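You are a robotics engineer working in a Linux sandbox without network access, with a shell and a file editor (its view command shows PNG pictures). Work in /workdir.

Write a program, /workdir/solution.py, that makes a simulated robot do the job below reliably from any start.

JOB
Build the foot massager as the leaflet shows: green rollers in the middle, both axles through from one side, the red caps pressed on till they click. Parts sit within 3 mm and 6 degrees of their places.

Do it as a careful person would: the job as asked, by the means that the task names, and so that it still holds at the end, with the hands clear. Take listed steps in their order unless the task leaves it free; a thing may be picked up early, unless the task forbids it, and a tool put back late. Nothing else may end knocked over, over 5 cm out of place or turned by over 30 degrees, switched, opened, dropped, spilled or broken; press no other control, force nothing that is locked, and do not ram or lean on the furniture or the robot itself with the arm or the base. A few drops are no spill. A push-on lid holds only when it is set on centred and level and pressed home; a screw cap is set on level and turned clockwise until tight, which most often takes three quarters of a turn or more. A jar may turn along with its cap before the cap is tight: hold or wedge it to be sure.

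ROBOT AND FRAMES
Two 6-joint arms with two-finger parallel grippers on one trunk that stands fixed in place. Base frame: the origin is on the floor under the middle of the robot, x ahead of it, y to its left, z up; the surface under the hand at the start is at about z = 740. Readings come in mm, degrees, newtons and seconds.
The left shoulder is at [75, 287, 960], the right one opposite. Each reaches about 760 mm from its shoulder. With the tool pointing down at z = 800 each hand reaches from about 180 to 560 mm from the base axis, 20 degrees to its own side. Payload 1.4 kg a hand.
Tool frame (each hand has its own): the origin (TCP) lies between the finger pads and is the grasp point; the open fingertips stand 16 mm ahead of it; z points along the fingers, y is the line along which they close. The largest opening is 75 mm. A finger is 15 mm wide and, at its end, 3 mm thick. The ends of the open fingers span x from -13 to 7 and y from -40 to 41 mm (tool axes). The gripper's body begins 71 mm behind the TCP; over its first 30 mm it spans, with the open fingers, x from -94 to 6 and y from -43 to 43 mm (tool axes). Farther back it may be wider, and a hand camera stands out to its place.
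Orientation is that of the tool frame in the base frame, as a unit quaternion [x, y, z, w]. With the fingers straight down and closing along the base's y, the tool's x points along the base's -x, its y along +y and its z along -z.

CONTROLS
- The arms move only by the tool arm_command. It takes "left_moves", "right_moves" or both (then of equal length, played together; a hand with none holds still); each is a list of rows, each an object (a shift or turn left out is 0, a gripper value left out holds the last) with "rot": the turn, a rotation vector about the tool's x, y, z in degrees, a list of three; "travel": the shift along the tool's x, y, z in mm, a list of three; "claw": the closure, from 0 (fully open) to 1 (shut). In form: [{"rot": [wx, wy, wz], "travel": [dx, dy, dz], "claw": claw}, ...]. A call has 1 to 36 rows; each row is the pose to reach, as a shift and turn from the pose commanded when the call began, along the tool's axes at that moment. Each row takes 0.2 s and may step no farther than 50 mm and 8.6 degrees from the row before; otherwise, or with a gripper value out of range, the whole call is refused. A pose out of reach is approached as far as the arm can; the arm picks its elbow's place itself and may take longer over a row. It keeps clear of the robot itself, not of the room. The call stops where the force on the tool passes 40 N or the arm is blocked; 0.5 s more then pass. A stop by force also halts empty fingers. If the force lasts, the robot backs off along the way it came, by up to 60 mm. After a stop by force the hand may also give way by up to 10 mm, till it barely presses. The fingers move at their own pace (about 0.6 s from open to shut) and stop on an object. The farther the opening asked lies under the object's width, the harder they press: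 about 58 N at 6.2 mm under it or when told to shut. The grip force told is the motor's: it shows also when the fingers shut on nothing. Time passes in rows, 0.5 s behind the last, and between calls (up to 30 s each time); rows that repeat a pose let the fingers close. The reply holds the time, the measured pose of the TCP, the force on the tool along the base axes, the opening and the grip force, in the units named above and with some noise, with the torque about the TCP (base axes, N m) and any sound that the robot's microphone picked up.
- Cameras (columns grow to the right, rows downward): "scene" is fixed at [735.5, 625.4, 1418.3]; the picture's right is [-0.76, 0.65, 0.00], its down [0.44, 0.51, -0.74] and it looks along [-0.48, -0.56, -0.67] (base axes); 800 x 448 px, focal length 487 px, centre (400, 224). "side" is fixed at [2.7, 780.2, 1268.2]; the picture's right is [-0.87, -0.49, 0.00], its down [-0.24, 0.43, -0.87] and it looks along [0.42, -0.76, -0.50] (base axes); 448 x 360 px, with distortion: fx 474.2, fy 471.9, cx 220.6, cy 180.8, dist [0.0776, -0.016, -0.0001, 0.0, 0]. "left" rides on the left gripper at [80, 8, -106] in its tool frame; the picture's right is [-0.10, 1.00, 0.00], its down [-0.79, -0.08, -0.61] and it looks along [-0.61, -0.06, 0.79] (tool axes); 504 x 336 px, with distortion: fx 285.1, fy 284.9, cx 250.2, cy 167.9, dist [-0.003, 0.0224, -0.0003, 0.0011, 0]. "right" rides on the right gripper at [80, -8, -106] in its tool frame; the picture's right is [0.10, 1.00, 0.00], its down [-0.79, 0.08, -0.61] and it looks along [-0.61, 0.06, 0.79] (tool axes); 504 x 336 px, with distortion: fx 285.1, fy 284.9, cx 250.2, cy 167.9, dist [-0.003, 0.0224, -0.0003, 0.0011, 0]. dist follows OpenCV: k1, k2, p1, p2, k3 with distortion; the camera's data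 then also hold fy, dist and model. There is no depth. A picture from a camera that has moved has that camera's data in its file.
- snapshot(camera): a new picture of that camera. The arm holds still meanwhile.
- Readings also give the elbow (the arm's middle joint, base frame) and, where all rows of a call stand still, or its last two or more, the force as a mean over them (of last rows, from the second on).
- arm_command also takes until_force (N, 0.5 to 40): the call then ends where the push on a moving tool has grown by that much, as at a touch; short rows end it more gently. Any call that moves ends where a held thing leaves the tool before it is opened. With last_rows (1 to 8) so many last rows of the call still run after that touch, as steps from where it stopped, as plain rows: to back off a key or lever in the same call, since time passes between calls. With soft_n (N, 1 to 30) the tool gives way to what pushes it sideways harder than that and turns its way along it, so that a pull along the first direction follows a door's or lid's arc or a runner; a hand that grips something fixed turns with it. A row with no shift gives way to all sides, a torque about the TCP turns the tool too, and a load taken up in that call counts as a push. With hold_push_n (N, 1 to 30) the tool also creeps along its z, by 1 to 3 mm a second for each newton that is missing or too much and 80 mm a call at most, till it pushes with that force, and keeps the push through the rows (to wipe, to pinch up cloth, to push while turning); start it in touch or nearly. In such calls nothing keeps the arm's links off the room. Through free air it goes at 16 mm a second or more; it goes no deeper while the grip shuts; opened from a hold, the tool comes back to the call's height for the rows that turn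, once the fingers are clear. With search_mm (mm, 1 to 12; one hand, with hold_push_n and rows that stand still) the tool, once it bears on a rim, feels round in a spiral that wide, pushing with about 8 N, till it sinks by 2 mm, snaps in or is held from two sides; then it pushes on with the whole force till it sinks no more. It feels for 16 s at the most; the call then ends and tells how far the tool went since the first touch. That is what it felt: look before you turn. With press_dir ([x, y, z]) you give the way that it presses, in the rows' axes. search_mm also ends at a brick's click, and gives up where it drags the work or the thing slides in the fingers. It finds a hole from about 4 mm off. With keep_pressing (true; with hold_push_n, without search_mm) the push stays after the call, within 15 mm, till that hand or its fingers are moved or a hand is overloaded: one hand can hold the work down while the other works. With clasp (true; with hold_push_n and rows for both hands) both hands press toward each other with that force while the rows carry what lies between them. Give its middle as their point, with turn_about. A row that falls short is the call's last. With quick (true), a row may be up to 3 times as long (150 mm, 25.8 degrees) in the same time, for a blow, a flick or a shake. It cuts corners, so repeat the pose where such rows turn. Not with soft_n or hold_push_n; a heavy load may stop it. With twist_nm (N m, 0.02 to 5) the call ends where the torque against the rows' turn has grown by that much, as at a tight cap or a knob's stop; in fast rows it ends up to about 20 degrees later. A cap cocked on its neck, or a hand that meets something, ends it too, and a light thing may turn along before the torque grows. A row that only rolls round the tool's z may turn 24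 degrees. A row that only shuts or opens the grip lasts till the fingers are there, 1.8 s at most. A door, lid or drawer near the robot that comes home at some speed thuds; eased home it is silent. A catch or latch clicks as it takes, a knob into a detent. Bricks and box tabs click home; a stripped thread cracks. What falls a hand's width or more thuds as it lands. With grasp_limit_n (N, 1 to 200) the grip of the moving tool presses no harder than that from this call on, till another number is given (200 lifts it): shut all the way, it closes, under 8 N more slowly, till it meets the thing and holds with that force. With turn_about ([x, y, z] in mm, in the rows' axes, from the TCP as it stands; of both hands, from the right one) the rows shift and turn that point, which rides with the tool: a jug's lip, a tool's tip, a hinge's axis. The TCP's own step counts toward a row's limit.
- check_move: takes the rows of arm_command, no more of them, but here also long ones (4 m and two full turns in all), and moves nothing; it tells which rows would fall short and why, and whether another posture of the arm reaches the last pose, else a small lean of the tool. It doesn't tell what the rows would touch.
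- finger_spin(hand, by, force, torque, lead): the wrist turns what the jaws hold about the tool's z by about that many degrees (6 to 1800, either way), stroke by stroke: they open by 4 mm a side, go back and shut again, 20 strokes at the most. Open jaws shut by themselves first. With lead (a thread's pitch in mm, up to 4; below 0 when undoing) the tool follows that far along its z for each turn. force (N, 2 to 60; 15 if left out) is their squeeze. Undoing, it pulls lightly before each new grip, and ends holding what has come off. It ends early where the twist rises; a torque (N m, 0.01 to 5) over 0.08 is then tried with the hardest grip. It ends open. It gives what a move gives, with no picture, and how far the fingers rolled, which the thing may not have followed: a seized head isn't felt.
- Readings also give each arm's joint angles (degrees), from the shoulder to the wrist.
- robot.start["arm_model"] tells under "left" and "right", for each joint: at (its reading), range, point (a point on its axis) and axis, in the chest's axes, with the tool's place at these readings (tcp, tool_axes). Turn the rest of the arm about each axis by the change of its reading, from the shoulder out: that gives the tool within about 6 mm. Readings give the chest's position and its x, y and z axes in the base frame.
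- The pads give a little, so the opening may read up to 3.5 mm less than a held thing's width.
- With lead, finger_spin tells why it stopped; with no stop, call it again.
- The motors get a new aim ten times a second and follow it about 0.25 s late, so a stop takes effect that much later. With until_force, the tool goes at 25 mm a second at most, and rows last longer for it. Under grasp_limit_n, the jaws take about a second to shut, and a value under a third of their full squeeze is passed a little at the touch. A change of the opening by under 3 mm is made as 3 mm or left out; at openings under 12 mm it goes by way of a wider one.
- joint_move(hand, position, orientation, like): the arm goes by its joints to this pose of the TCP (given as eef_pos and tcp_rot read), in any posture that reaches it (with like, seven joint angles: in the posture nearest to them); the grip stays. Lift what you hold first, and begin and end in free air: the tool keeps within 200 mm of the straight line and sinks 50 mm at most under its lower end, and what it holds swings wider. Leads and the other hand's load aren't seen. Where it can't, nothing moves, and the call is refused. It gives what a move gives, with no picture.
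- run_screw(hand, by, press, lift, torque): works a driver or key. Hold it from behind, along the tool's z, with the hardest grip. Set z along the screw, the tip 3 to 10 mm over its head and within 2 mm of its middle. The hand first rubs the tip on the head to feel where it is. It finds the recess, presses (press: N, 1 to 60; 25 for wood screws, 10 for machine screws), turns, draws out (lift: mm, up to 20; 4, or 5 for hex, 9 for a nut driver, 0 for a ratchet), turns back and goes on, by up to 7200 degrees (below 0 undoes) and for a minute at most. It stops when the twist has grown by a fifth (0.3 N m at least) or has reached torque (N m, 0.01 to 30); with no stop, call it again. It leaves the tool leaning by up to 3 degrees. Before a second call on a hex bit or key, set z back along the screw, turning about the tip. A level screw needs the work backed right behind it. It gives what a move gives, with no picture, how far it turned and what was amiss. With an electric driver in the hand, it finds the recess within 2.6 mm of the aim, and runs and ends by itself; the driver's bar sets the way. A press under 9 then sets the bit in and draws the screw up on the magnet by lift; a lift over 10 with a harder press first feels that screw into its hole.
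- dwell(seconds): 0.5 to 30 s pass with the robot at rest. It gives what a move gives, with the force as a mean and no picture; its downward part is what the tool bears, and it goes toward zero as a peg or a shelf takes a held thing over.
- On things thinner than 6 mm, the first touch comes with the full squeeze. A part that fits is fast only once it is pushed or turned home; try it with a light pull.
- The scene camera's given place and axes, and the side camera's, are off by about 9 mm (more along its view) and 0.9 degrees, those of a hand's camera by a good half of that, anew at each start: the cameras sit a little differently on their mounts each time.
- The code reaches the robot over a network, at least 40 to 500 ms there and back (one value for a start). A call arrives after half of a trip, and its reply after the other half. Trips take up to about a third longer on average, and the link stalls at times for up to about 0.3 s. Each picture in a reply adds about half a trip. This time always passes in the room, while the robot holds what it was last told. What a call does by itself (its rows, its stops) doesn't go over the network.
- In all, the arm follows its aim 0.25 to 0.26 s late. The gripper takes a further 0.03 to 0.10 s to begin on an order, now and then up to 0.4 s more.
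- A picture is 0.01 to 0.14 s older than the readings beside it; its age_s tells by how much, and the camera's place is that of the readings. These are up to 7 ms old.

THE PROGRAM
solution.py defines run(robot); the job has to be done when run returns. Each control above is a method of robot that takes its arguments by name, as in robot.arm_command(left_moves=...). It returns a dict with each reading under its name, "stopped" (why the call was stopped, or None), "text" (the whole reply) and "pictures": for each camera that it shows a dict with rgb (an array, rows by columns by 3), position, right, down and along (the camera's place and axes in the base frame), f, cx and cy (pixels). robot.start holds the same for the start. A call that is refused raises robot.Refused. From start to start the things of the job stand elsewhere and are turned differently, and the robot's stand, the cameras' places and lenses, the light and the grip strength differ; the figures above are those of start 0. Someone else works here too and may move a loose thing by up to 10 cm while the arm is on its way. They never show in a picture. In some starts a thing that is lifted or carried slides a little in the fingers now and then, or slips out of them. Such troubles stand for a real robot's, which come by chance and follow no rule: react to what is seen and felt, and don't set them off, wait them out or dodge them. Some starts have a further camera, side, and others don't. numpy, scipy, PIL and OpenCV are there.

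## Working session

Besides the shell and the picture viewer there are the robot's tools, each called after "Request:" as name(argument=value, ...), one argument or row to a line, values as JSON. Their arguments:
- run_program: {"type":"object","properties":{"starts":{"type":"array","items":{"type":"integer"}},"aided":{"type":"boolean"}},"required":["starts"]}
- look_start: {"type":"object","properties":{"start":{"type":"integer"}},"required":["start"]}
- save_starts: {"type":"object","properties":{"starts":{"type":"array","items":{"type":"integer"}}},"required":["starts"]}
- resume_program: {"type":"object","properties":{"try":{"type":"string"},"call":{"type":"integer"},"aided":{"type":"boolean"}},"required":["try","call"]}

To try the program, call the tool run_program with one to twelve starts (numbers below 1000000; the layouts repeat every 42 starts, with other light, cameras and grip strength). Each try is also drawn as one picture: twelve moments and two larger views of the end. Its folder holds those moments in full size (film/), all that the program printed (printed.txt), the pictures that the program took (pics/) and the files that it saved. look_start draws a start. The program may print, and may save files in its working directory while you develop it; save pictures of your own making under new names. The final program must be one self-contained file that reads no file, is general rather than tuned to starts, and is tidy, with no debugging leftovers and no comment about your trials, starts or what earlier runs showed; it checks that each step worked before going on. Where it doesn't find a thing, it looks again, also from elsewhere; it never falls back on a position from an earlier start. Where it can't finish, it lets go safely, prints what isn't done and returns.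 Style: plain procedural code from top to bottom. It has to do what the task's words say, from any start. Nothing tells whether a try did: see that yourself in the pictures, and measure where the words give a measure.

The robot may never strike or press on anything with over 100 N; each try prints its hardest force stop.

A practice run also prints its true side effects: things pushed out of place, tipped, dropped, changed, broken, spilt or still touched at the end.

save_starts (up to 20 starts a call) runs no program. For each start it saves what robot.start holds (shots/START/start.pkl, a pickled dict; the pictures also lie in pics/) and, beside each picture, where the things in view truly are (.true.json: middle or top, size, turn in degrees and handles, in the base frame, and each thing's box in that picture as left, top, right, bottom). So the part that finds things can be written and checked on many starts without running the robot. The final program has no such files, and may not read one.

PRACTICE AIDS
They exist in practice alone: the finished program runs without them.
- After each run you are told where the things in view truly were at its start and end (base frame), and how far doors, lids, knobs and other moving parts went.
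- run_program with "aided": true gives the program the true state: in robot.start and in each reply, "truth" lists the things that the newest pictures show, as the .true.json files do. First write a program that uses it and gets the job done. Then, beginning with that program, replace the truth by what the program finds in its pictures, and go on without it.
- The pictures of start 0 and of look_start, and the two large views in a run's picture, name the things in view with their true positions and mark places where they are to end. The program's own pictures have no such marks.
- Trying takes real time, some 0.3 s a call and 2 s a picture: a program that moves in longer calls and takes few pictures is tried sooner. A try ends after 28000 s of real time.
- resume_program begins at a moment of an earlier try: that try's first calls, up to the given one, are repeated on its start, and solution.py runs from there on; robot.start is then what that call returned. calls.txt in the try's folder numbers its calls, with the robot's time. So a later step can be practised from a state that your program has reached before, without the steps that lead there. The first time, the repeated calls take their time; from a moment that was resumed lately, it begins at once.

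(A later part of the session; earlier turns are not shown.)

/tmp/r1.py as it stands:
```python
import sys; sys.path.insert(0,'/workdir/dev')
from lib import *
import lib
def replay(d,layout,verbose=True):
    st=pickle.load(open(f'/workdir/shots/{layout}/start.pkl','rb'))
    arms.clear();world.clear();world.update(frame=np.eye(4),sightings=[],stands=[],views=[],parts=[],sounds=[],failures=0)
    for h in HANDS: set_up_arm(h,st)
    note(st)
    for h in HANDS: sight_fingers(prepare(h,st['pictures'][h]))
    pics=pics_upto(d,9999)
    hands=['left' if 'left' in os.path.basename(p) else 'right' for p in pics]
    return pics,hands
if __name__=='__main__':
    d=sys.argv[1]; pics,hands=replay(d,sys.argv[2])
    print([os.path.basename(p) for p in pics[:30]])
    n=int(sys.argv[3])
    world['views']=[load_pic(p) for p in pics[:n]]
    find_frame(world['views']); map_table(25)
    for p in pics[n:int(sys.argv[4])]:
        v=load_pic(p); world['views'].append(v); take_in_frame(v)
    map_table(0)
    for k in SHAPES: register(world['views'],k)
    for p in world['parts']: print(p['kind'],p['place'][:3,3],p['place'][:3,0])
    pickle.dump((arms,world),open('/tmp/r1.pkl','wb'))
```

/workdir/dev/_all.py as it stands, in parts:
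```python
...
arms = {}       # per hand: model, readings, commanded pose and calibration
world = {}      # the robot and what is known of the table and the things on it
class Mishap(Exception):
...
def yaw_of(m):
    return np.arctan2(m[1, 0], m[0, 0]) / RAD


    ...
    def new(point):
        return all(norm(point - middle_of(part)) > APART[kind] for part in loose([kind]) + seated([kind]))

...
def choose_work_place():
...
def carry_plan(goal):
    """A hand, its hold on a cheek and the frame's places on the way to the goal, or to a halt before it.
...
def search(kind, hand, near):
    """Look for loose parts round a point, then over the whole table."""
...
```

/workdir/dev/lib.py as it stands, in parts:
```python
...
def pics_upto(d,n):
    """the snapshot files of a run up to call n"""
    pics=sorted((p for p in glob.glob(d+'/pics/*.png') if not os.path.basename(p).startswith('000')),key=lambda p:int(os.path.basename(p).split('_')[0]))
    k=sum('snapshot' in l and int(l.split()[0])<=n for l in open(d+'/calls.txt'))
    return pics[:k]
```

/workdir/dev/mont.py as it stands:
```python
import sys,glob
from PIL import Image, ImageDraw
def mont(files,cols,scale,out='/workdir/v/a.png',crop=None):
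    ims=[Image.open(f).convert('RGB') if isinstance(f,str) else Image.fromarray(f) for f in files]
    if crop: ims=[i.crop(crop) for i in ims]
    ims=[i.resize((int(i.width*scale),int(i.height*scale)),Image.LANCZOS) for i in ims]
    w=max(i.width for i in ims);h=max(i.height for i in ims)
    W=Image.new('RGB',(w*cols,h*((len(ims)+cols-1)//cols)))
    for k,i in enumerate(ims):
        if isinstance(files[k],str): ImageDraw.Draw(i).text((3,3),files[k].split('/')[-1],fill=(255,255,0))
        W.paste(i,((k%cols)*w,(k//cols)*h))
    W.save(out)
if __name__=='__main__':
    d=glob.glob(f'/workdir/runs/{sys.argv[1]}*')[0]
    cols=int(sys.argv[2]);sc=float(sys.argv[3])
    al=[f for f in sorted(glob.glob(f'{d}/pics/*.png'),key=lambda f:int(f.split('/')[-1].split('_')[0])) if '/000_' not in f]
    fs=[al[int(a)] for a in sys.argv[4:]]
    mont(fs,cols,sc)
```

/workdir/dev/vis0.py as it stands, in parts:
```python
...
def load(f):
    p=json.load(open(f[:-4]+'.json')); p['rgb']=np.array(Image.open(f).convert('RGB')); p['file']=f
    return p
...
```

```bash
cd /workdir && for f in $(grep -l "HALT None" runs/0[2-4]*/log.txt); do echo == $f; grep -B2 -A3 "HALT None" $f | cut -c1-260 | head -24; done 2>&1 | head -120; grep -h -A14 "^--- " runs/040_start17/texts.txt | head -0; grep "squeeze\|eased\|strain" runs/047_start17/log.txt | tail -24 | cut -c1-220
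```

```text
== runs/029_start14/log.txt
[578 1089s] squeeze 18 True [ 9.8 -3.6 -0.   0.1  0.5 -0.5] [-13.9  -0.    4.2   0.1  -1.    0.1] 13.32 [5.6, 18.9, 3.0] [-10.6, -17.3, 2.4]
[579 1090s] squeeze 20 True [10.5 -4.3  0.1  0.   0.5 -0.7] [-14.3  -0.1   4.    0.2  -1.2  -0.1] 14.81 [2.2, 22.4, 1.4] [-8.6, -18.8, 2.4]
[580 1092s] HALT None ['left hand out of reach, approached as far as the arm can: row 1 (row 1: the arm would meet the other arm; short by 9.0 mm and 1.0 degrees)']
[580 1092s] squeeze 22 False [10.5 -3.7 -0.6  0.   0.9 -0.5] [-15.2  -0.1   4.3   0.2  -1.   -0.1] 16.05 [10.7, 19.7, 2.1] [-9.6, -20.3, 4.5]
[581 1094s] MISHAP the cap hasn't clicked 
 ['  File "solution.py", line 1875, in press_cap', '    raise Mishap("the cap hasn\'t clicked")'] frame [462.0, -63.0, 767.0] 250.0 ribb[-36.3  32.5  35. ] stud[  3.4 -32.8  34. ] ribb[42.5 32.5 34. ] ribb[ 43.  -33.3  34. ] stud[ 2.9 33.  35. ] ribb[-35.8 -33
--
[682 1259s] squeeze 18 True [ 8.5 -3.2 -1.  -0.   0.6 -0.4] [-9.5 -0.7  3.8  0.2 -0.7 -0.3] 10.82 [2.6, 19.4, 1.4] [-9.2, -15.2, -0.9]
[683 1260s] squeeze 20 True [ 9.1 -3.9 -0.8 -0.   0.6 -0.5] [-10.5  -0.8   3.1  -0.1  -0.7  -0.3] 12.02 [5.5, 20.6, 1.3] [-12.0, -17.1, 0.5]
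[684 1261s] HALT None ['left hand out of reach, approached as far as the arm can: row 1 (row 1: the arm would meet the other arm; short by 8.0 mm and 1.0 degrees)']
[684 1261s] squeeze 22 False [ 9.1 -3.5 -1.6 -0.2  0.8 -0.3] [-11.2  -0.8   3.1   0.3  -1.2  -0.2] 13.71 [5.4, 21.6, 2.1] [-12.0, -18.9, 0.6]
[685 1264s] MISHAP the cap hasn't clicked 
 ['  File "solution.py", line 1875, in press_cap', '    raise Mishap("the cap hasn\'t clicked")'] frame [447.0, -80.0, 767.0] 247.0 ribb[-41.4  33.5  35. ] stud[ -1.6 -32.2  34. ] ribb[36.6 34.  35. ] ribb[ 37.8 -32.8  34. ] stud[-2.4 33.8 35. ] ribb[-40.6 -32
--
 ['  File "solution.py", line 812, in travel', '    raise Mishap("there is no free way for the " + hand + " hand")'] frame [454.0, -83.0, 767.0] 248.0 ribb[-36.9  32.6  34. ] stud[  0.5 -33.2  34. ] ribb[41.7 33.  34. ] ribb[ 40.4 -33.3  34. ] stud[ 2.7 33.4 3
[707 1307s] CHECKPOINT mishap707
[709 1310s] HALT None ['left hand out of reach, approached as far as the arm can: row 1 (row 1: the arm would meet the other arm; short by 26.0 mm and 4.0 degrees)']
[710 1311s] HALT None ['right hand out of reach, approached as far as the arm can: row 1 (row 1: the arm would meet the other arm; short by 16.0 mm and 5.0 degrees)']
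[710 1311s] MISHAP the right hand was stopped on its way 
 ['  File "solution.py", line 815, in travel', '    raise Mishap("the " + hand + " hand was stopped on its way")'] frame [454.0, -83.0, 767.0] 248.0 ribb[-36.9  32.6  34. ] stud[  0.5 -33.2  34. ] ribb[41.7 33.  34. ] ribb[ 40.4 -33.3  34. ] stud[ 2.7 33.4 34.
[710 1311s] CHECKPOINT mishap710
== runs/039_start10/log.txt
[710 1106s] squeeze 24 True [-0.   0.6 -3.   0.5  1.1  0.1] [-1.7 -1.   0.1 -0.  -0.4 -0.2] 10.51 [-22.4  -0.2   6.5] [20.7  0.  -2.5] [6.2 5.8]
[711 1107s] squeeze 26 True [ 0.   0.8 -3.5  0.5  1.3  0.2] [-1.7 -1.1  0.1 -0.1 -0.5 -0.3] 10.62 [-24.7   0.3   8.2] [21.2 -0.1 -2.5] [6.6 6.3]
[712 1108s] HALT None ['right hand out of reach, approached as far as the arm can: row 1 (row 1: the arm would meet the other arm; short by 7.0 mm and 2.0 degrees)']
[712 1108s] squeeze 28 False [ 4.3 -1.5 -1.4  0.8  0.9 -0.3] [-6.7 -0.6  1.8  0.3  0.1  0.3] 19.67 [-24.6   0.6  10.2] [21.5  2.5 -2.2] [-0. -0.]
[713 1112s] eased [ 4.2 -1.5 -1.8  0.8  0.9 -0.3] [-6.7 -0.6  1.7  0.3  0.1  0.3] [1.2, 25.0, 8.5] [0.8, -21.9, -3.1]
[713 1112s] strain left 0.30 [ 8.4  1.3 -2.3 -8.1 -8.6 -0.3]
== runs/041_start34/log.txt
[319 580s] held seen 34 1 0 0.00 0 [-2.8  0.  -2.3  0.  34.   0. ]
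[319 580s]    look left 0 12 -30 1.17
[320 584s] HALT None ['left hand out of reach, approached as far as the arm can: row 11 (row 11: the arm would meet the other arm; short by 5.0 mm and 2.0 degrees)']
[320 584s] MISHAP the left hand was stopped on its way 
 ['  File "solution.py", line 840, in travel', '    raise Mishap("the " + hand + " hand was stopped on its way")'] frame [381.0, -54.0, 767.0] 266.0 ribb[-36.4  32.5  34. ] ribb[41.9 32.  34. ] ribb[ 36.4 -32.5  83. ]89 stud[ 2.8 32.3 34. ] ribb[-41.8 -33.   3
[320 584s] CHECKPOINT mishap320
[321 585s] HALT None ['right hand out of reach, approached as far as the arm can: row 1 (row 1: the arm would meet the other arm; short by 16.0 mm and 2.0 degrees)']
[325 592s] frame seen right 126 0.98 [-0.1 -0.5 -0.2  0.1  0.  -0. ]
[325 592s] held seen 0 1 26 0.40 0 [ 0.  -0.1  0.9 -0.   0.1  0. ]
[325 592s] held seen 4 1 30 0.48 0 [-0.1 -0.1  1.3  0.   4.   0. ]
--
[390 699s]    seated green [ -0.7 -33. ] 114 1.00 [ 0.7  0.3 -0.1  0.  -0.1 -0. ] 
[392 704s]    look left 0 0 0 1
[393 706s] HALT None ["left hand out of reach, approached as far as the arm can: row 6 (row 6: the arm would meet the robot's body; short by 6.0 mm and 1.0 degrees)"]
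[393 706s] MISHAP the left hand was stopped on its way 
 ['  File "solution.py", line 840, in travel', '    raise Mishap("the " + hand + " hand was stopped on its way")'] frame [381.0, -54.0, 767.0] 266.0 ribb[-36.4  32.5  34. ] stud[ -0.7 -33.1  34. ] ribb[41.9 32.  34. ] ribb[ 41.4 -33.2  33. ] stud[ 2.8 32.3 34.
[393 706s] CHECKPOINT mishap393
--
[400 718s]    seated green [ -0.8 -33. ] 100 1.00 [ 0.2  0.2  0.   0.  -0.1  0.1] 
[402 724s]    look left 0 0 0 1
[405 728s] HALT None ["left hand out of reach, approached as far as the arm can: row 3 (row 3: the arm would meet the robot's body; short by 1.0 mm and 3.0 degrees)"]
[405 728s] MISHAP the left hand was stopped on its way 
 ['  File "solution.py", line 840, in travel', '    raise Mishap("the " + hand + " hand was stopped on its way")'] frame [381.0, -54.0, 767.0] 266.0 ribb[-36.4  32.5  34. ] stud[ -0.7 -33.1  34. ] ribb[41.9 32.  34. ] ribb[ 41.4 -33.2  33. ] stud[ 2.8 32.3 34.
[405 728s] CHECKPOINT mishap405
[658 1142s] squeeze 20 True [ 2.8 -0.4 -1.2  0.1  0.5 -0.3] [-3.8 -1.1 -0.5 -0.1 -0.6 -0.1] -0.17 [-18.1   1.4   5.1] [15.2 -1.   4.1] [5. 2.]
[659 1146s] eased [ 3.  -1.  -1.6  0.   0.6 -0.4] [-5.1 -1.3 -0.3  0.2 -0.5  0.3] [-1.2, 1.0, 0.1] [-0.5, -1.1, 0.5]
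[703 1222s] strain left 0.00 [  6.8   1.2   2.4   6.  -15.8  -0.1]
[703 1222s] strain right 0.60 [  2.1   1.4  -5.8 -16.1  -2.6   0. ]
[704 1224s] squeeze 4 True [ 1.7  0.3  0.9 -0.  -0.3  0.1] [-2.5  0.5  1.4  0.1  0.5  0. ] -2.80 [-0.5 -2.   0.7] [ 4.  -0.1 -1.2] [0.8 0.3]
[705 1225s] squeeze 6 True [ 2.5  0.2  0.8  0.1 -0.2 -0.2] [-3.   0.1  1.1 -0.2 -0.   0. ] -1.45 [-5.1  1.  -0.2] [ 5.3 -0.1 -0.5] [1.3 0.5]
[706 1226s] squeeze 8 True [ 2.7  0.9  0.7  0.  -0.1  0. ] [-2.9  0.1 -0.4 -0.2 -0.5  0.1] -1.20 [-7.5  0.9  0.9] [6.  0.  1.8] [1.7 0.7]
[707 1227s] squeeze 10 True [ 2.6  0.6  0.5  0.  -0.1  0. ] [-2.8 -0.1 -0.5 -0.3 -0.5  0. ] -1.39 [-8.5  0.9  1.6] [ 8.2 -0.2  1.8] [2.2 0.9]
[708 1228s] squeeze 12 True [ 2.8  0.7  0.5 -0.  -0.1  0. ] [-3.   0.2 -0.5 -0.1 -0.5 -0. ] -1.07 [-10.8   0.3   1.1] [9.2 0.7 3.5] [2.6 1. ]
[709 1229s] squeeze 14 True [ 2.8  0.6  0.3  0.  -0.1 -0. ] [-2.9 -0.  -0.7  0.  -0.6 -0. ] -1.15 [-11.9   3.2   2. ] [10.3 -0.1  3.2] [3.  1.1]
[710 1230s] squeeze 16 True [ 2.9  0.4  0.1  0.  -0.  -0.1] [-2.8 -0.3 -0.8 -0.1 -0.6  0. ] -1.11 [-12.8   1.2   2. ] [11.1 -1.2  4.7] [3.4 1.2]
[711 1232s] squeeze 18 True [ 3.1  0.2  0.5  0.1 -0.1 -0.1] [-2.6 -0.3 -0.8 -0.1 -0.6 -0.1] -1.09 [-15.1   3.1   2.9] [12.   0.   4.7] [3.8 1.4]
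[712 1233s] squeeze 20 True [ 3.2  0.2  0.1  0.2  0.  -0.2] [-2.5 -0.3 -0.9 -0.1 -0.6 -0.1] -1.03 [-16.8   2.8   2.6] [14.9  0.8  5.4] [4.1 1.5]
[713 1234s] squeeze 22 True [ 3.4  0.2  0.   0.2  0.1 -0.2] [-2.6 -0.3 -0.9  0.2 -0.7 -0. ] -0.84 [-17.3   1.4   2.2] [16.5  0.4  6.4] [4.4 1.5]
[714 1235s] squeeze 24 True [ 3.5  0.2 -0.3  0.2  0.2 -0.3] [-2.5 -0.3 -1.   0.2 -0.7 -0.1] -0.73 [-19.4   0.8   1.9] [18.4  0.7  6.8] [4.7 1.5]
[715 1236s] squeeze 26 True [ 3.8 -0.2 -0.7  0.2  0.3 -0.4] [-2.4 -0.3 -0.9  0.2 -0.8 -0.1] -0.49 [-21.    1.4   3.2] [21.  -0.   7.2] [5.  1.6]
[716 1237s] squeeze 28 True [ 3.8 -0.3 -0.9  0.2  0.4 -0.5] [-2.4 -0.2 -1.   0.2 -0.7 -0.1] -0.46 [-22.5   3.    5.2] [20.6 -0.2  8.5] [5.2 1.7]
[717 1238s] squeeze 30 True [ 3.8 -0.4 -1.1  0.2  0.4 -0.5] [-2.5 -0.4 -1.1  0.2 -0.7 -0.1] -0.50 [-23.    2.3   4.1] [23.3  0.6 10.2] [5.5 1.8]
[718 1239s] squeeze 32 True [ 3.7 -0.4 -1.2  0.2  0.4 -0.5] [-2.3 -0.5 -1.1  0.2 -0.8 -0.1] -0.69 [-25.4   2.1   4.5] [24.8 -0.2 11.5] [5.8 1.9]
[719 1240s] squeeze 34 True [ 3.8 -0.5 -1.3  0.2  0.5 -0.5] [-2.3 -0.4 -1.1  0.2 -0.8 -0.1] -0.62 [-25.1   1.3   4.3] [24.  -0.4 11.8] [6.1 1.9]
[720 1242s] squeeze 36 True [ 4.5 -2.4 -1.6 -0.1  0.3 -0.5] [-2.3 -0.4 -1.3  0.2 -0.8 -0.2] 0.04 [-27.4   3.2   3.1] [24.3  0.1 12. ] [6.4 2. ]
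[721 1243s] squeeze 38 True [ 4.2 -1.  -1.2  0.2  0.4 -0.5] [-2.3 -0.4 -1.4  0.2 -0.9 -0.2] -0.24 [-29.7   2.1   5. ] [31.   0.2 11.5] [6.7 2.1]
[722 1244s] squeeze 40 True [ 4.5 -1.9 -1.5  0.   0.4 -0.5] [-2.9 -0.6 -1.5  0.2 -0.8 -0.2] 0.77 [-31.5   1.6   3.5] [30.8 -0.3 14.7] [6.9 2.1]
[723 1247s] eased [ 3.8 -1.5 -1.3 -0.   0.6 -0.5] [-4.9 -0.8 -0.6  0.5 -0.7  0.4] [1.7, 0.8, 0.3] [1.1, -0.6, 1.8]
```

```bash
cd /workdir && cat > solution.py <<'E'
import re
import numpy as np
def run(robot):
    def go(hand, rows):
        r = robot.arm_command(**{hand + "_moves": rows})
        print(hand, len(rows), "t", r["t"], r[hand + "_eef_pos"], r[hand + "_joint angles"], r["stopped"], [l for l in r["text"].split("\n") if "reach" in l or "stop" in l])
        return r
    for way, step in (((0, 1, 0), 45), ((0, 1, 0), 10), ((-1, 0, 0), 45), ((-1, 0, 0), 12)):
        go("right", [{}] * 2)
        n = 36 if step < 20 else 12
        r = go("right", [dict(travel=(np.array(way) * step * (i + 1.0)).tolist()) for i in range(n)])
        m = re.search(r"can: rows? (\d+)", r["text"])
        k = int(m[1]) if m else n
        go("right", [{}] * 2)
        go("right", [dict(travel=(-np.array(way) * step * (i + 1.0)).tolist()) for i in range(k)])
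        go("right", [{}] * 2)
        print()
    r = go("right", [dict(rot=[0, 0, 8.0 * (i + 1)]) for i in range(22)])
    m = re.search(r"can: rows? (\d+)", r["text"])
    k = int(m[1]) if m else 22
    go("right", [dict(rot=[0, 0, -8.0 * (i + 1)]) for i in range(k)])
E
```

```text
(no output)
```

Request:
run_program(
  starts=[0],
)

```text
start 0: the program ran to its end; ended at 39 s after 22 calls; force stops 0; side effects: none; picture: runs/055_start0/film.png
truly, at the start (base frame, mm): massager frame middle [426.0, 309.0, 767.0], turned 79.0 degrees; ribbed roller middle [426.0, -170.0, 772.0], turned 65.0 degrees; studded roller middle [426.0, -310.0, 772.0], turned -96.0 degrees; ribbed roller middle [351.0, -240.0, 772.0], turned -145.0 degrees; ribbed roller middle [351.0, -310.0, 772.0], turned -158.0 degrees; studded roller middle [351.0, -170.0, 772.0], turned -12.0 degrees; ribbed roller middle [426.0, -240.0, 772.0], turned -96.0 degrees; steel axle middle [254.0, 271.0, 760.0], turned 0.0 degrees; steel axle middle [308.0, 271.0, 760.0], turned 0.0 degrees; axle cap middle [291.0, -211.0, 761.0], turned 90.0 degrees; axle cap middle [291.0, -271.0, 761.0], turned 90.0 degrees; leaflet middle [659.0, 95.0, 873.0], turned -93.0 degrees
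truly, at the end (base frame, mm): massager frame middle [426.0, 309.0, 767.0], turned 79.0 degrees; ribbed roller middle [426.0, -170.0, 772.0], turned 65.0 degrees; studded roller middle [426.0, -310.0, 772.0], turned -96.0 degrees; ribbed roller middle [351.0, -240.0, 772.0], turned -145.0 degrees; ribbed roller middle [351.0, -310.0, 772.0], turned -158.0 degrees; studded roller middle [351.0, -170.0, 772.0], turned -12.0 degrees; ribbed roller middle [426.0, -240.0, 772.0], turned -96.0 degrees; steel axle middle [254.0, 271.0, 760.0], turned 0.0 degrees; steel axle middle [308.0, 271.0, 760.0], turned 0.0 degrees; axle cap middle [291.0, -211.0, 761.0], turned 90.0 degrees; axle cap middle [291.0, -271.0, 761.0], turned 90.0 degrees; leaflet middle [659.0, 95.0, 873.0], turned -93.0 degrees
hand out of reach, approached as far as the arm can: row 3 (row 3: the arm would meet the other arm; short by 30.0 mm and 0.0 degrees)']
right 2 t 3.3 [302.3, -41.7, 973.5] [41.8, 24.6, 0.0, 76.0, 78.5, 89.4, 41.5] None []
right 3 t 4.6 [301.4, -171.8, 969.0] [24.0, 9.0, 0.0, 97.4, 73.7, 89.6, 24.0] None []
right 2 t 5.6 [301.3, -172.8, 968.8] [23.8, 9.0, 0.0, 97.4, 73.8, 89.6, 24.0] None []

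right 2 t 6.7 [301.3, -172.8, 968.8] [23.8, 9.0, 0.0, 97.5, 73.8, 89.6, 24.0] None []
right 36 t 10.1 [300.5, -44.6, 972.8] [41.7, 23.8, 0.0, 77.2, 78.0, 89.4, 41.6] None ['right hand out of reach, approached as far as the arm can: row 14 (row 14: the arm would meet the other arm; short by 8.0 mm and 0.0 degrees)']
right 2 t 11.1 [300.6, -44.5, 972.8] [41.7, 23.8, 0.0, 77.2, 78.0, 89.4, 41.6] None []
right 14 t 14.6 [301.1, -180.1, 967.3] [22.6, 8.4, 0.0, 98.5, 73.4, 89.7, 22.6] None []
right 2 t 15.6 [301.1, -180.2, 967.3] [22.6, 8.4, 0.0, 98.5, 73.4, 89.7, 22.6] None []

right 2 t 16.7 [301.0, -180.2, 967.3] [22.6, 8.4, 0.0, 98.5, 73.4, 89.7, 22.6] None []
right 12 t 18.1 [447.2, -180.1, 970.0] [15.5, 41.6, 0.0, 49.8, 87.2, 89.8, 15.4] None ['right hand out of reach, approached as far as the arm can: row 4 (row 4: joint 4 at its end (1 is at the shoulder); short by 32.0 mm and 0.0 degrees)']
right 2 t 19.2 [447.1, -180.1, 970.1] [15.5, 41.6, 0.0, 49.8, 87.2, 89.8, 15.4] None []
right 4 t 20.6 [268.6, -183.0, 968.7] [24.7, 1.3, 0.0, 105.9, 72.7, 89.7, 24.6] None []
right 2 t 21.7 [267.1, -183.0, 967.9] [24.8, 1.2, 0.0, 106.2, 72.7, 89.6, 24.6] None []

right 2 t 22.7 [267.1, -183.0, 967.9] [24.8, 1.2, 0.0, 106.2, 72.7, 89.6, 24.6] None []
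right 36 t 26.5 [449.1, -179.2, 967.6] [15.5, 42.7, 0.0, 48.7, 87.6, 89.8, 15.5] None ['right hand out of reach, approached as far as the arm can: row 16 (row 16: joint 4 at its end (1 is at the shoulder); short by 11.0 mm and 0.0 degrees)']
right 2 t 27.6 [449.2, -179.2, 967.6] [15.5, 42.7, 0.0, 48.6, 87.6, 89.8, 15.5] None []
right 16 t 31.4 [259.5, -180.8, 964.2] [25.9, -0.3, 0.0, 108.4, 71.6, 89.6, 25.8] None []
right 2 t 32.5 [259.4, -180.8, 964.1] [25.9, -0.3, 0.0, 108.5, 71.6, 89.6, 25.8] None []

right 22 t 35.8 [261.0, -181.0, 965.1] [20.7, -14.7, 0.0, 120.9, 72.6, 89.6, 117.1] None ['right hand out of reach, approached as far as the arm can: row 13 (row 13: joint 6 at its end (1 is at the shoulder); short by 0.0 mm and 7.0 degrees)']
right 13 t 39.0 [256.1, -183.4, 964.6] [26.6, -1.1, 0.0, 109.2, 71.3, 89.5, 19.9] None []
```

```bash
cd /workdir && cp final_v2.py solution.py; cat runs/*/texts.txt | grep "out of reach" | sed 's/[0-9.]\+/N/g' | sort | uniq -c | sort -rn | cut -c1-260; echo; for f in $(grep -l "HALT stopped" runs/0[2-4]*/log.txt); do grep -B1 -A2 "HALT stopped" $f | grep -A3 "\] squeeze" | grep "HALT\|squeeze\|eased" | cut -c1-230 | sed "s#^#$(echo $f | cut -d/ -f2) #"; done | head -50
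```

```text
      9 left hand out of reach, approached as far as the arm can: row N (row N: the arm would meet the other arm; short by N mm and N degrees)
      4 right hand out of reach, approached as far as the arm can: row N (row N: the arm would meet the other arm; short by N mm and N degrees)
      2 left hand out of reach, approached as far as the arm can: row N (row N: the arm would meet the robot's body; short by N mm and N degrees)
      1 right hand out of reach, approached as far as the arm can: row N (row N: the arm can't take that pose from this posture; short by N mm and N degrees)

023_start0 [522 796s] squeeze 34 False [ 3.4 -3.8 -9.3  0.4  2.8 -0.9] [-6.  -1.1  0.1 -0.3 -2.9 -0.4] 23.80 [1.2, 2.2, 2.0] [-0.6, 0.0, -1.0]
029_start14 [529 1010s] squeeze 24 False [ 3.8 -1.5 -8.2 -0.1  2.7 -0. ] [-8.9  0.2  2.3  0.6 -2.7 -0.4] 14.18 [0.7, 0.9, -0.9] [-0.9, -0.9, 0.5]
029_start14 [628 1172s] squeeze 24 False [  0.7   2.3 -12.8   0.2   3.8   0.7] [-7.1 -1.7  2.4  0.2 -2.8 -0.6] 10.64 [1.0, 0.5, -0.4] [-0.2, -0.2, 1.0]
029_start37 [634 990s] squeeze 16 False [ 3.3 -1.9 -2.1  0.1  0.7 -0.6] [-2.7  0.9 -0.1  0.1 -2.  -0.7] 6.23 [0.0, 1.0, 0.8] [-0.8, -1.6, 0.6]
029_start37 [674 1042s] squeeze 12 False [ 1.2 -0.7 -0.4 -0.   0.2 -0.2] [ 7.1 -0.2 -1.6  0.  -2.5 -0.9] -11.28 [-0.2, 0.4, 1.2] [-0.4, -0.8, -1.4]
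029_start37 [711 1092s] squeeze 10 False [ 0.7 -1.  -0.6  0.3  0.2 -0.3] [ 3.8 -0.3 -0.9 -0.2 -1.6 -0.4] -4.85 [0.9, 0.7, 1.2] [-0.1, -0.1, -0.6]
029_start37 [748 1142s] squeeze 14 False [ 4.1 -1.  -1.5  0.5  0.5 -0.6] [-1.2  0.2  0.6  0.1 -2.3 -0.5] 4.20 [-0.1, 0.3, 2.2] [-0.6, -0.1, -0.6]
029_start37 [789 1195s] squeeze 14 False [ 4.  -2.  -1.8  0.2  0.6 -0.6] [-2.2 -0.1  1.4  0.  -1.7 -0.5] 3.69 [0.2, 1.0, 0.0] [0.2, -0.4, -1.3]
029_start37 [822 1240s] squeeze 12 False [ 2.9 -2.  -1.8  0.1  0.6 -0.6] [-2.9  0.4  1.6  0.1 -1.4 -0.2] 2.89 [0.2, 1.5, 0.9] [-0.9, -1.1, -0.8]
029_start37 [861 1290s] squeeze 16 False [ 3.8 -1.7 -3.9  0.5  1.3 -0.7] [-6.7 -0.9  3.  -0.1 -1.1  0. ] 5.28 [0.5, 1.9, 0.3] [-0.2, -1.5, -2.2]
029_start37 [902 1342s] squeeze 16 False [ 6.5 -1.2 -3.5  0.4  0.8 -0.7] [-3.6 -0.7  1.9 -0.1 -1.8 -0.4] 5.14 [0.3, 1.8, 0.2] [-0.1, -0.7, -1.4]
039_start10 [698 1090s] squeeze 34 False [ 5.  -4.6 -5.8  0.4  1.9 -0.6] [-5.9 -2.9 -1.  -0.1 -3.1  0.6] 7.92 [-2.5  0.8  1.1] [ 1.5  0.5 -1.2] [-0. -0.]
039_start10 [699 1093s] eased [ 4.8 -4.5 -5.9  0.4  1.9 -0.6] [-6.7 -3.2 -0.9 -0.2 -2.8  0.7] [0.9, 1.1, 0.4] [0.5, -1.1, 0.9]
039_start10 [714 1112s] squeeze 4 False [-5.4  1.5 -6.   0.4  1.6  0.3] [ 7.7  0.8 -1.7  0.4 -2.6 -0.2] 7.37 [-2.   0.7  1. ] [0.6 0.5 0.6] [-0. -0.]
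039_start10 [715 1116s] eased [-5.2  1.2 -5.7  0.3  1.6  0.2] [ 7.2  0.5 -1.7  0.3 -2.4 -0.2] [1.0, 0.9, -0.1] [0.2, -1.5, 0.3]
```

```bash
cd /workdir && grep -l "cannot rise" runs/*/printed.txt; ls runs/050_start182/pics | grep png | sort -n | head -120 | tr '\n' ' '; echo; python3 /tmp/r1.py runs/050_start182 182 12 22 2>&1 | cut -c1-200
```

```text
runs/050_start191/printed.txt
000_left.png 000_right.png 000_scene.png 000_side.png 003_left.png 006_left.png 008_left.png 011_left.png 013_left.png 016_left.png 020_right.png 022_right.png 025_right.png 027_right.png 030_right.png 032_right.png 035_right.png 037_right.png 040_right.png 043_right.png 045_right.png 053_left.png 056_left.png 058_left.png 061_left.png 064_left.png 068_right.png 084_right.png 087_right.png 102_right.png 105_right.png 119_right.png 121_right.png 135_right.png 138_right.png 152_right.png 155_right.png 168_right.png 173_right.png 187_right.png 189_right.png 205_right.png 207_right.png 221_right.png 224_right.png 237_right.png 239_right.png 253_right.png 257_left.png 260_left.png 262_left.png 264_left.png 266_left.png 269_right.png 272_right.png 274_right.png 276_right.png 278_right.png 283_right.png 285_right.png 300_right.png 324_right.png 326_right.png 329_right.png 331_right.png 344_right.png 377_right.png 379_right.png 382_right.png 384_right.png 400_right.png 419_right.png 421_right.png 425_left.png 427_left.png 440_right.png 448_right.png 450_right.png 452_right.png 465_right.png 468_right.png 475_right.png 485_right.png 496_right.png 501_right.png 506_right.png 508_right.png 511_right.png 513_right.png 526_right.png 544_right.png 546_right.png 559_right.png 561_right.png 563_right.png 567_right.png 569_right.png 585_right.png 587_right.png 589_right.png 593_right.png 595_right.png 609_right.png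 611_right.png 613_right.png 617_right.png 619_right.png 633_right.png 635_right.png 637_right.png 642_right.png 644_right.png 647_right.png 650_right.png 660_right.png 681_right.png 683_right.png 699_right.png 701_right.png 703_right.png 
['003_left.png', '006_left.png', '008_left.png', '011_left.png', '013_left.png', '016_left.png', '020_right.png', '022_right.png', '025_right.png', '027_right.png', '030_right.png', '032_right.png', '
[0 0s] spotted 166.00 [476.6    3.15 735.98]
[0 0s] frame seen right 178 1.00 [-0.08 -3.32  3.14  0.3  -0.63 -0.04]
[0 0s] frame seen right 233 1.00 [ 1.27  2.38  0.44 -0.25  0.02  0.3 ]
[0 0s] frame seen right 178 1.00 [-0.36 -0.16 -0.18  0.06 -0.23 -0.04]
[0 0s] frame seen right 152 0.96 [-0.97  0.54 -0.25 -0.27 -0.4  -0.19]
[0 0s] frame seen right 134 1.00 [-0.33  0.76 -0.04 -0.15  0.06  0.21]
[0 0s] frame seen left 161 1.00 [ 7.68 12.59 -6.75  2.75 -0.01  0.22]
[0 0s] frame seen left 190 0.99 [ 1.67  0.77 -0.04  0.76 -0.01  0.25]
[0 0s] frame seen left 175 1.00 [-0.69  1.42  0.2   0.32 -0.02 -0.25]
[0 0s] frame seen left 156 1.00 [ 0.03 -0.08  1.51 -0.02 -0.18 -0.07]
[0 0s] frame seen left 171 1.00 [ 0.64  0.09 -0.44  0.07  0.19  0.24]
[0 0s]    identify brown [ 584. -220.  769.] 5 134 0.94 3 [ 584.34 -223.68  769.46] [-0.62  9.97  0.44]
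[0 0s]    identify brown [ 508. -364.  769.] 3 121 0.98 3 [ 507.42 -366.39  768.47] [ 1.32  9.89 -0.72]
[0 0s]    identify brown [ 588. -296.  769.] 3 105 0.90 3 [ 588.   -296.72  765.08] [ 1.5   9.88 -0.39]
[0 0s]    identify brown [ 504. -296.  769.] 4 150 0.98 3 [ 509.53 -296.08  768.71] [ 0.88  9.9  -1.12]
[0 0s]    identify brown [ 604. -328.  769.] 2 0 0.00 0 [ 604. -328.  769.] [10.  0.  0.]
[0 0s]    identify green [ 508. -220.  769.] 7 163 0.99 3 [ 508.59 -223.56  768.98] [-0.23  9.98  0.53]
[0 0s]    identify green [ 584. -364.  769.] 2 71 1.00 2 [ 584.   -367.07  766.38] [-0.36  9.99  0.03]
[0 0s]    identify green [ 552. -348.  769.] 2 63 0.89 2 [ 556.94 -355.59  796.75] [-6.96  1.68  6.98]
[0 0s]    identify cap [ 444. -364.  758.] 2 43 0.96 2 [ 443.39 -365.14  755.16] [-1.73  9.85 -0.26]
[0 0s]    identify cap [ 448. -260.  758.] 3 69 0.96 3 [ 446.32 -261.74  760.76] [ 0.1  10.    0.08]
[0 0s]    identify cap [ 456. -276.  758.] 3 72 1.00 3 [ 446.56 -261.96  760.24] [ 0.01 10.   -0.01]
[0 0s]    identify cap [ 436. -348.  758.] 2 43 0.94 2 [ 442.1  -364.63  756.85] [-0.68  9.97 -0.32]
[0 0s]    identify axle [408. 304. 758.] 3 300 0.97 3 [410.27 294.74 757.97] [  0.06 -10.    -0.16]
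[0 0s]    identify axle [464. 304. 758.] 3 245 0.96 3 [464.77 294.52 757.13] [  0.08 -10.    -0.09]
brown [ 584.34 -223.68  769.46] [-0.06  1.    0.  ]
brown [ 507.42 -366.39  768.47] [0.13 0.99 0.  ]
brown [ 588.   -296.72  765.08] [0.15 0.99 0.  ]
brown [ 509.53 -296.08  768.71] [0.09 1.   0.  ]
green [ 508.59 -223.56  768.98] [-0.02  1.    0.  ]
green [ 584.   -367.07  766.38] [-0.04  1.    0.  ]
green [ 556.94 -355.59  796.75] [-0.7   0.17  0.7 ]
cap [ 443.39 -365.14  755.16] [-0.17  0.98  0.  ]
cap [ 446.32 -261.74  760.76] [0.01 1.   0.  ]
axle [410.27 294.74 757.97] [ 0.01 -1.   -0.02]
axle [464.77 294.52 757.13] [ 0.01 -1.   -0.01]
```

```bash
cd /workdir && cat > /tmp/r3.py <<'E'
import sys; sys.path.insert(0,'/workdir/dev')
from lib import *
A,W=pickle.load(open('/tmp/r1.pkl','rb')); arms.update(A); world.update(W)
g=choose_work_place(); print(world['stands'][-1])
h,hold,places=carry_plan(g); print(h,hold)
for p in places: print(p[:3,3],yaw_of(p))
d='runs/050_start182/pics/'
fs=[68,84,87,102,105,119,121,135,138,152,155,168,173,187,189,205,207,221,224,237]
W=Image.new('RGB',(5*336,4*224))
for i,n in enumerate(fs): W.paste(Image.open(d+f'{n:03d}_right.png').convert('RGB').resize((336,224),Image.LANCZOS),((i%5)*336,(i//5)*224))
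W.save('v/m182.png')
E
python3 /tmp/r3.py; sed -n 49,100p runs/050_start182/calls.txt | awk '{printf "%s %s %s; ",$1,$2,substr($4,1,4)}'
```

```text
[0 0s] work place [470. -60.] -110.00 11.27 3.69 8
[490.22  -1.34  72.04]
[0 0s] carry 1 1 -2.04 1 14.00 (np.float64(39.148145657226706), 'right') [ 0.   -0.26 -0.97]
right [[ -0.     1.     0.   -69.  ]
 [  0.97   0.    -0.26   0.  ]
 [ -0.26   0.    -0.97  40.  ]
 [  0.     0.     0.     1.  ]]
[490.22  -1.34 740.  ] 72.04158398240247
[490.22  -1.34 754.  ] 72.04158398240247
[487.7   -8.67 754.  ] 71.78638598460216
[485.17 -16.   754.  ] 71.53118798680185
[482.64 -23.34 754.  ] 71.27598998900154
[480.11 -30.67 754.  ] 71.02079199120124
[477.58 -38.   754.  ] 70.76559399340093
[475.06 -45.33 754.  ] 70.51039599560062
[472.53 -52.67 754.  ] 70.25519799780031
[470. -60. 754.] 70.0
[470. -60. 740.] 70.0
49 107.3 snap; 50 119.0 arm_; 51 123.5 arm_; 52 123.9 snap; 53 127.1 arm_; 54 128.4 arm_; 55 129.7 arm_; 56 131.0 arm_; 57 132.3 arm_; 58 133.6 arm_; 59 134.9 arm_; 60 139.6 arm_; 61 141.8 arm_; 62 143.9 arm_; 63 146.4 arm_; 64 150.8 arm_; 65 151.2 snap; 66 155.5 arm_; 67 155.9 snap; 68 159.1 arm_; 69 160.4 arm_; 70 161.7 arm_; 71 163.0 arm_; 72 164.3 arm_; 73 165.6 arm_; 74 167.1 arm_; 75 171.8 arm_; 76 173.9 arm_; 77 175.2 arm_; 78 177.8 arm_; 79 182.4 arm_; 80 182.8 snap; 81 187.1 arm_; 82 187.5 snap; 83 190.7 arm_; 84 192.0 arm_; 85 193.3 arm_; 86 194.6 arm_; 87 196.0 arm_; 88 197.8 arm_; 89 202.5 arm_; 90 204.6 arm_; 91 205.9 arm_; 92 208.4 arm_; 93 213.0 arm_; 94 213.4 snap; 95 217.7 arm_; 96 218.1 snap; 97 221.2 arm_; 98 222.6 arm_; 99 223.9 arm_; 100 225.2 arm_; 
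```

View /workdir/v/m182.png

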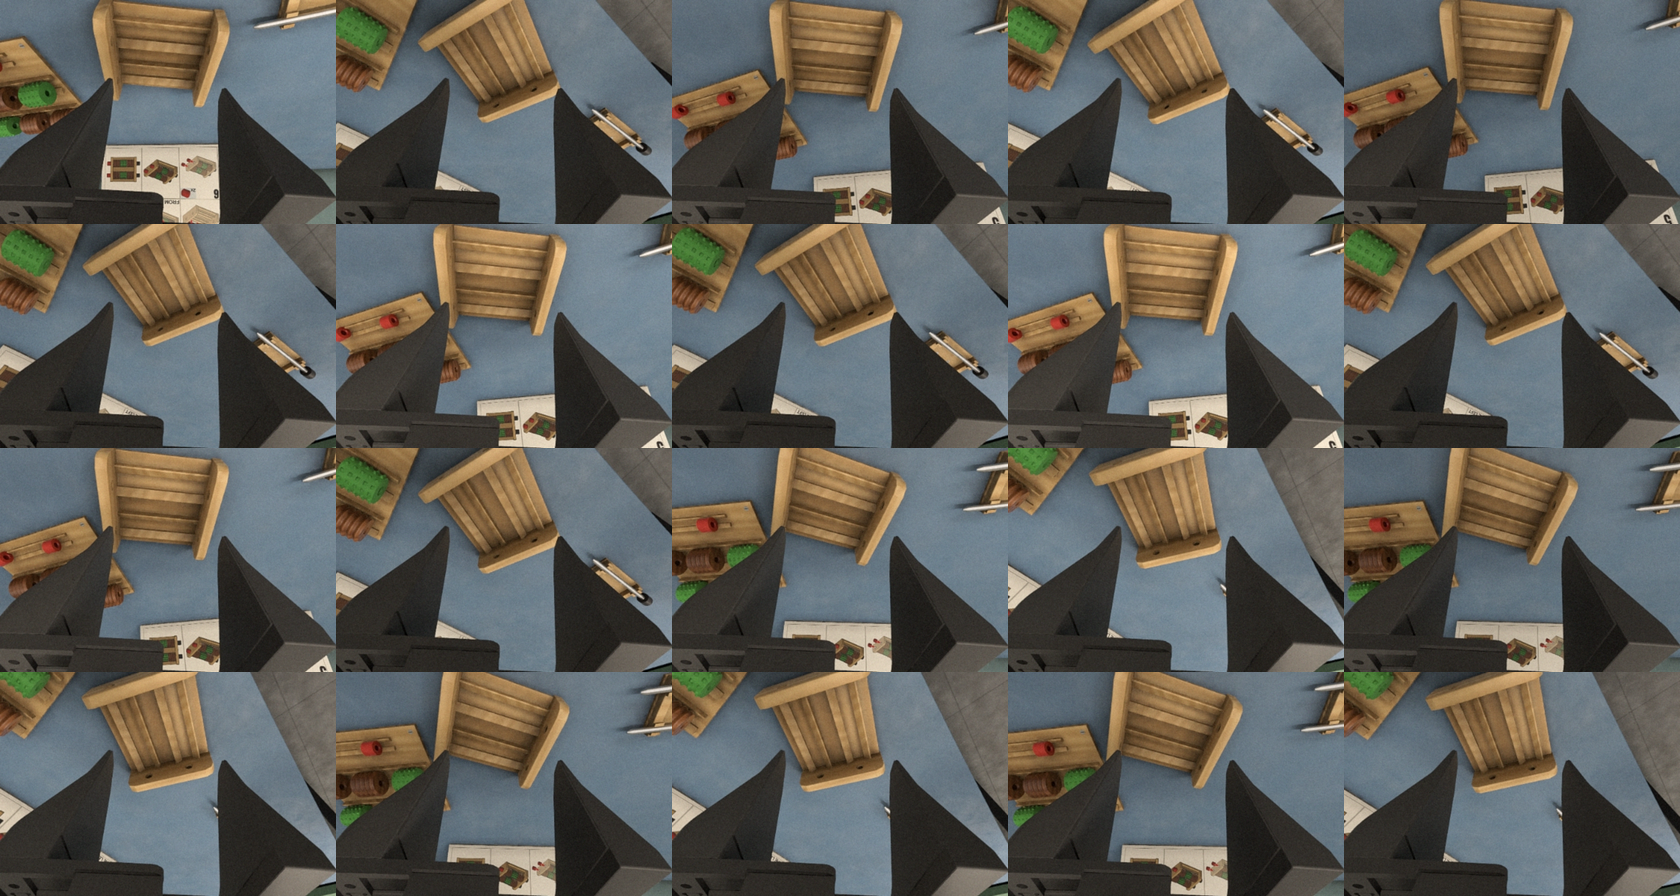

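```bash
cd /workdir && cat > /tmp/r4.py <<'E'
import sys; sys.path.insert(0,'/workdir/dev')
from lib import *
d='runs/050_start182/pics/'
fs=[283,285,300,324,326,329,331,344,377,379,382,384,400,419,421,440,448,450,452,465,468,475,485,496,501,506,508,511,513,526]
W=Image.new('RGB',(6*300,5*200))
from PIL import ImageDraw
for i,n in enumerate(fs):
    im=Image.open(d+f'{n:03d}_right.png').convert('RGB').resize((300,200),Image.LANCZOS); ImageDraw.Draw(im).text((3,3),str(n),fill=(255,255,0))
    W.paste(im,((i%6)*300,(i//6)*200))
W.save('v/m182.png')
E
python3 /tmp/r4.py
```

```text
(no output)
```

View /workdir/v/m182.png

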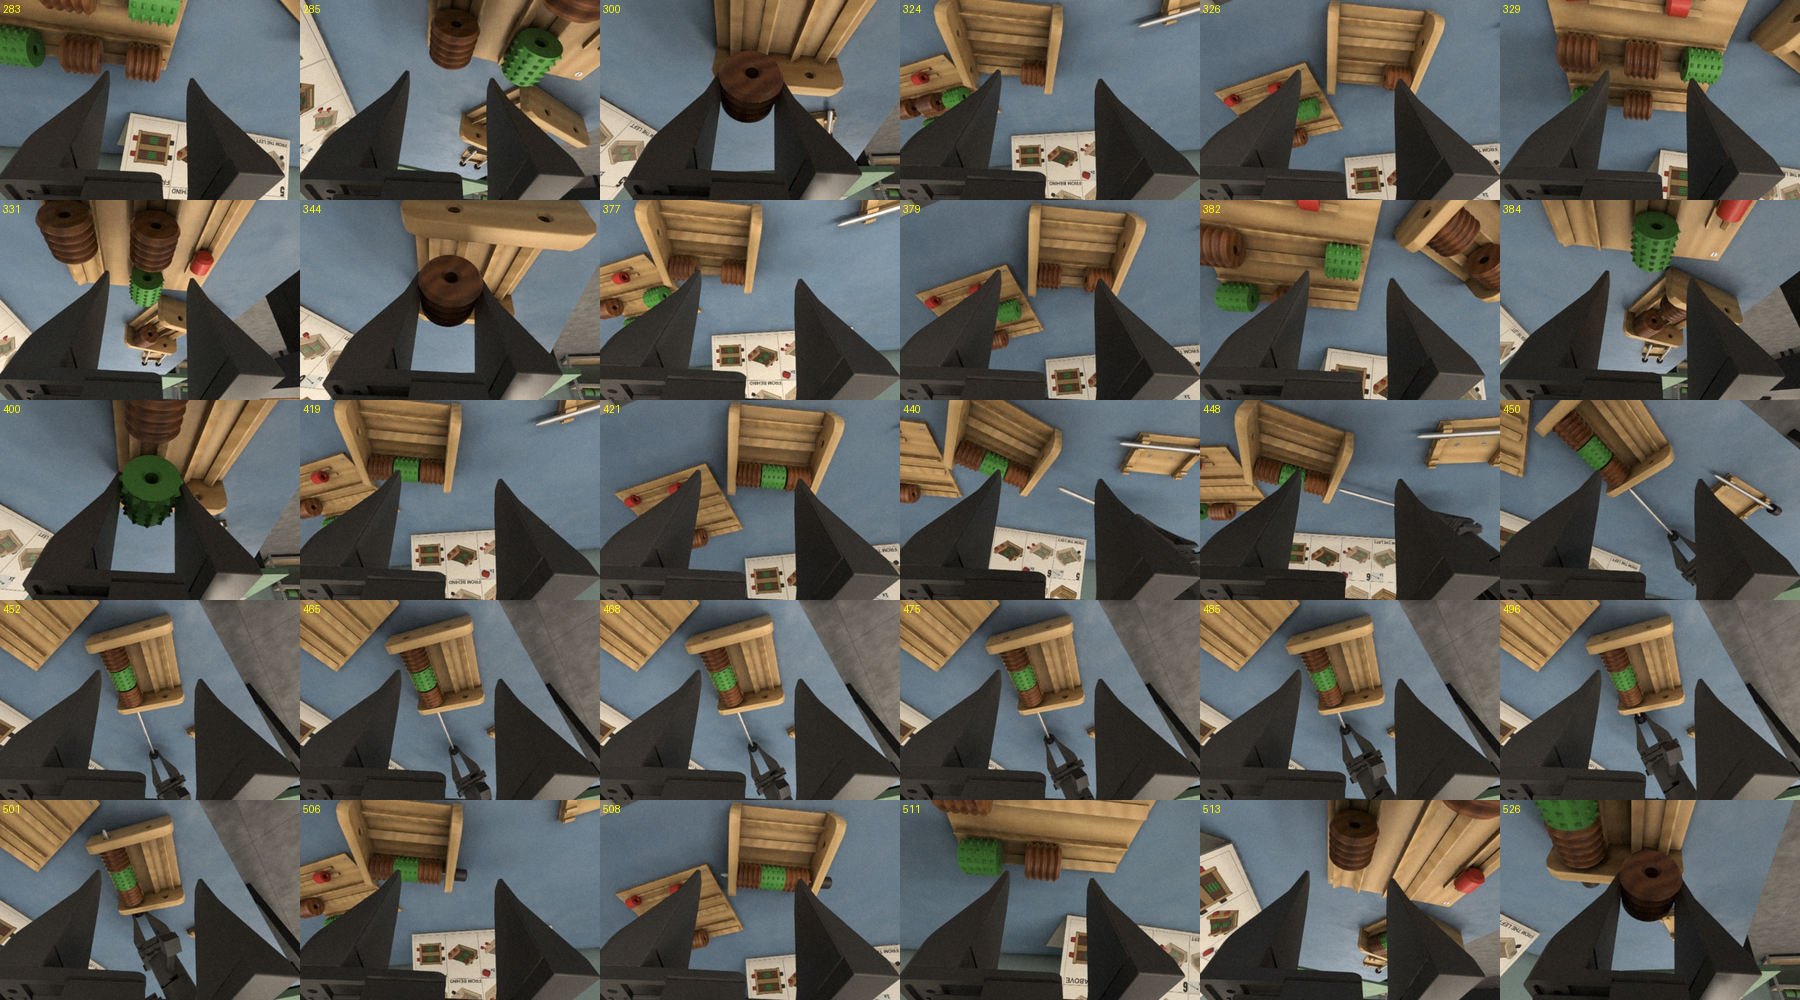

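```bash
cd /workdir && cat > /tmp/r4.py <<'E'
import sys; sys.path.insert(0,'/workdir/dev')
from lib import *
d='runs/050_start182/pics/'
fs=[int(os.path.basename(p).split('_')[0]) for p in pics_upto('runs/050_start182',9999) if 'right' in p]
fs=[n for n in fs if n>=544][:36]
W=Image.new('RGB',(6*300,6*200))
from PIL import ImageDraw
for i,n in enumerate(fs):
    im=Image.open(d+f'{n:03d}_right.png').convert('RGB').resize((300,200),Image.LANCZOS); ImageDraw.Draw(im).text((3,3),str(n),fill=(255,255,0))
    W.paste(im,((i%6)*300,(i//6)*200))
W.save('v/m182.png')
E
python3 /tmp/r4.py
```

```text
(no output)
```

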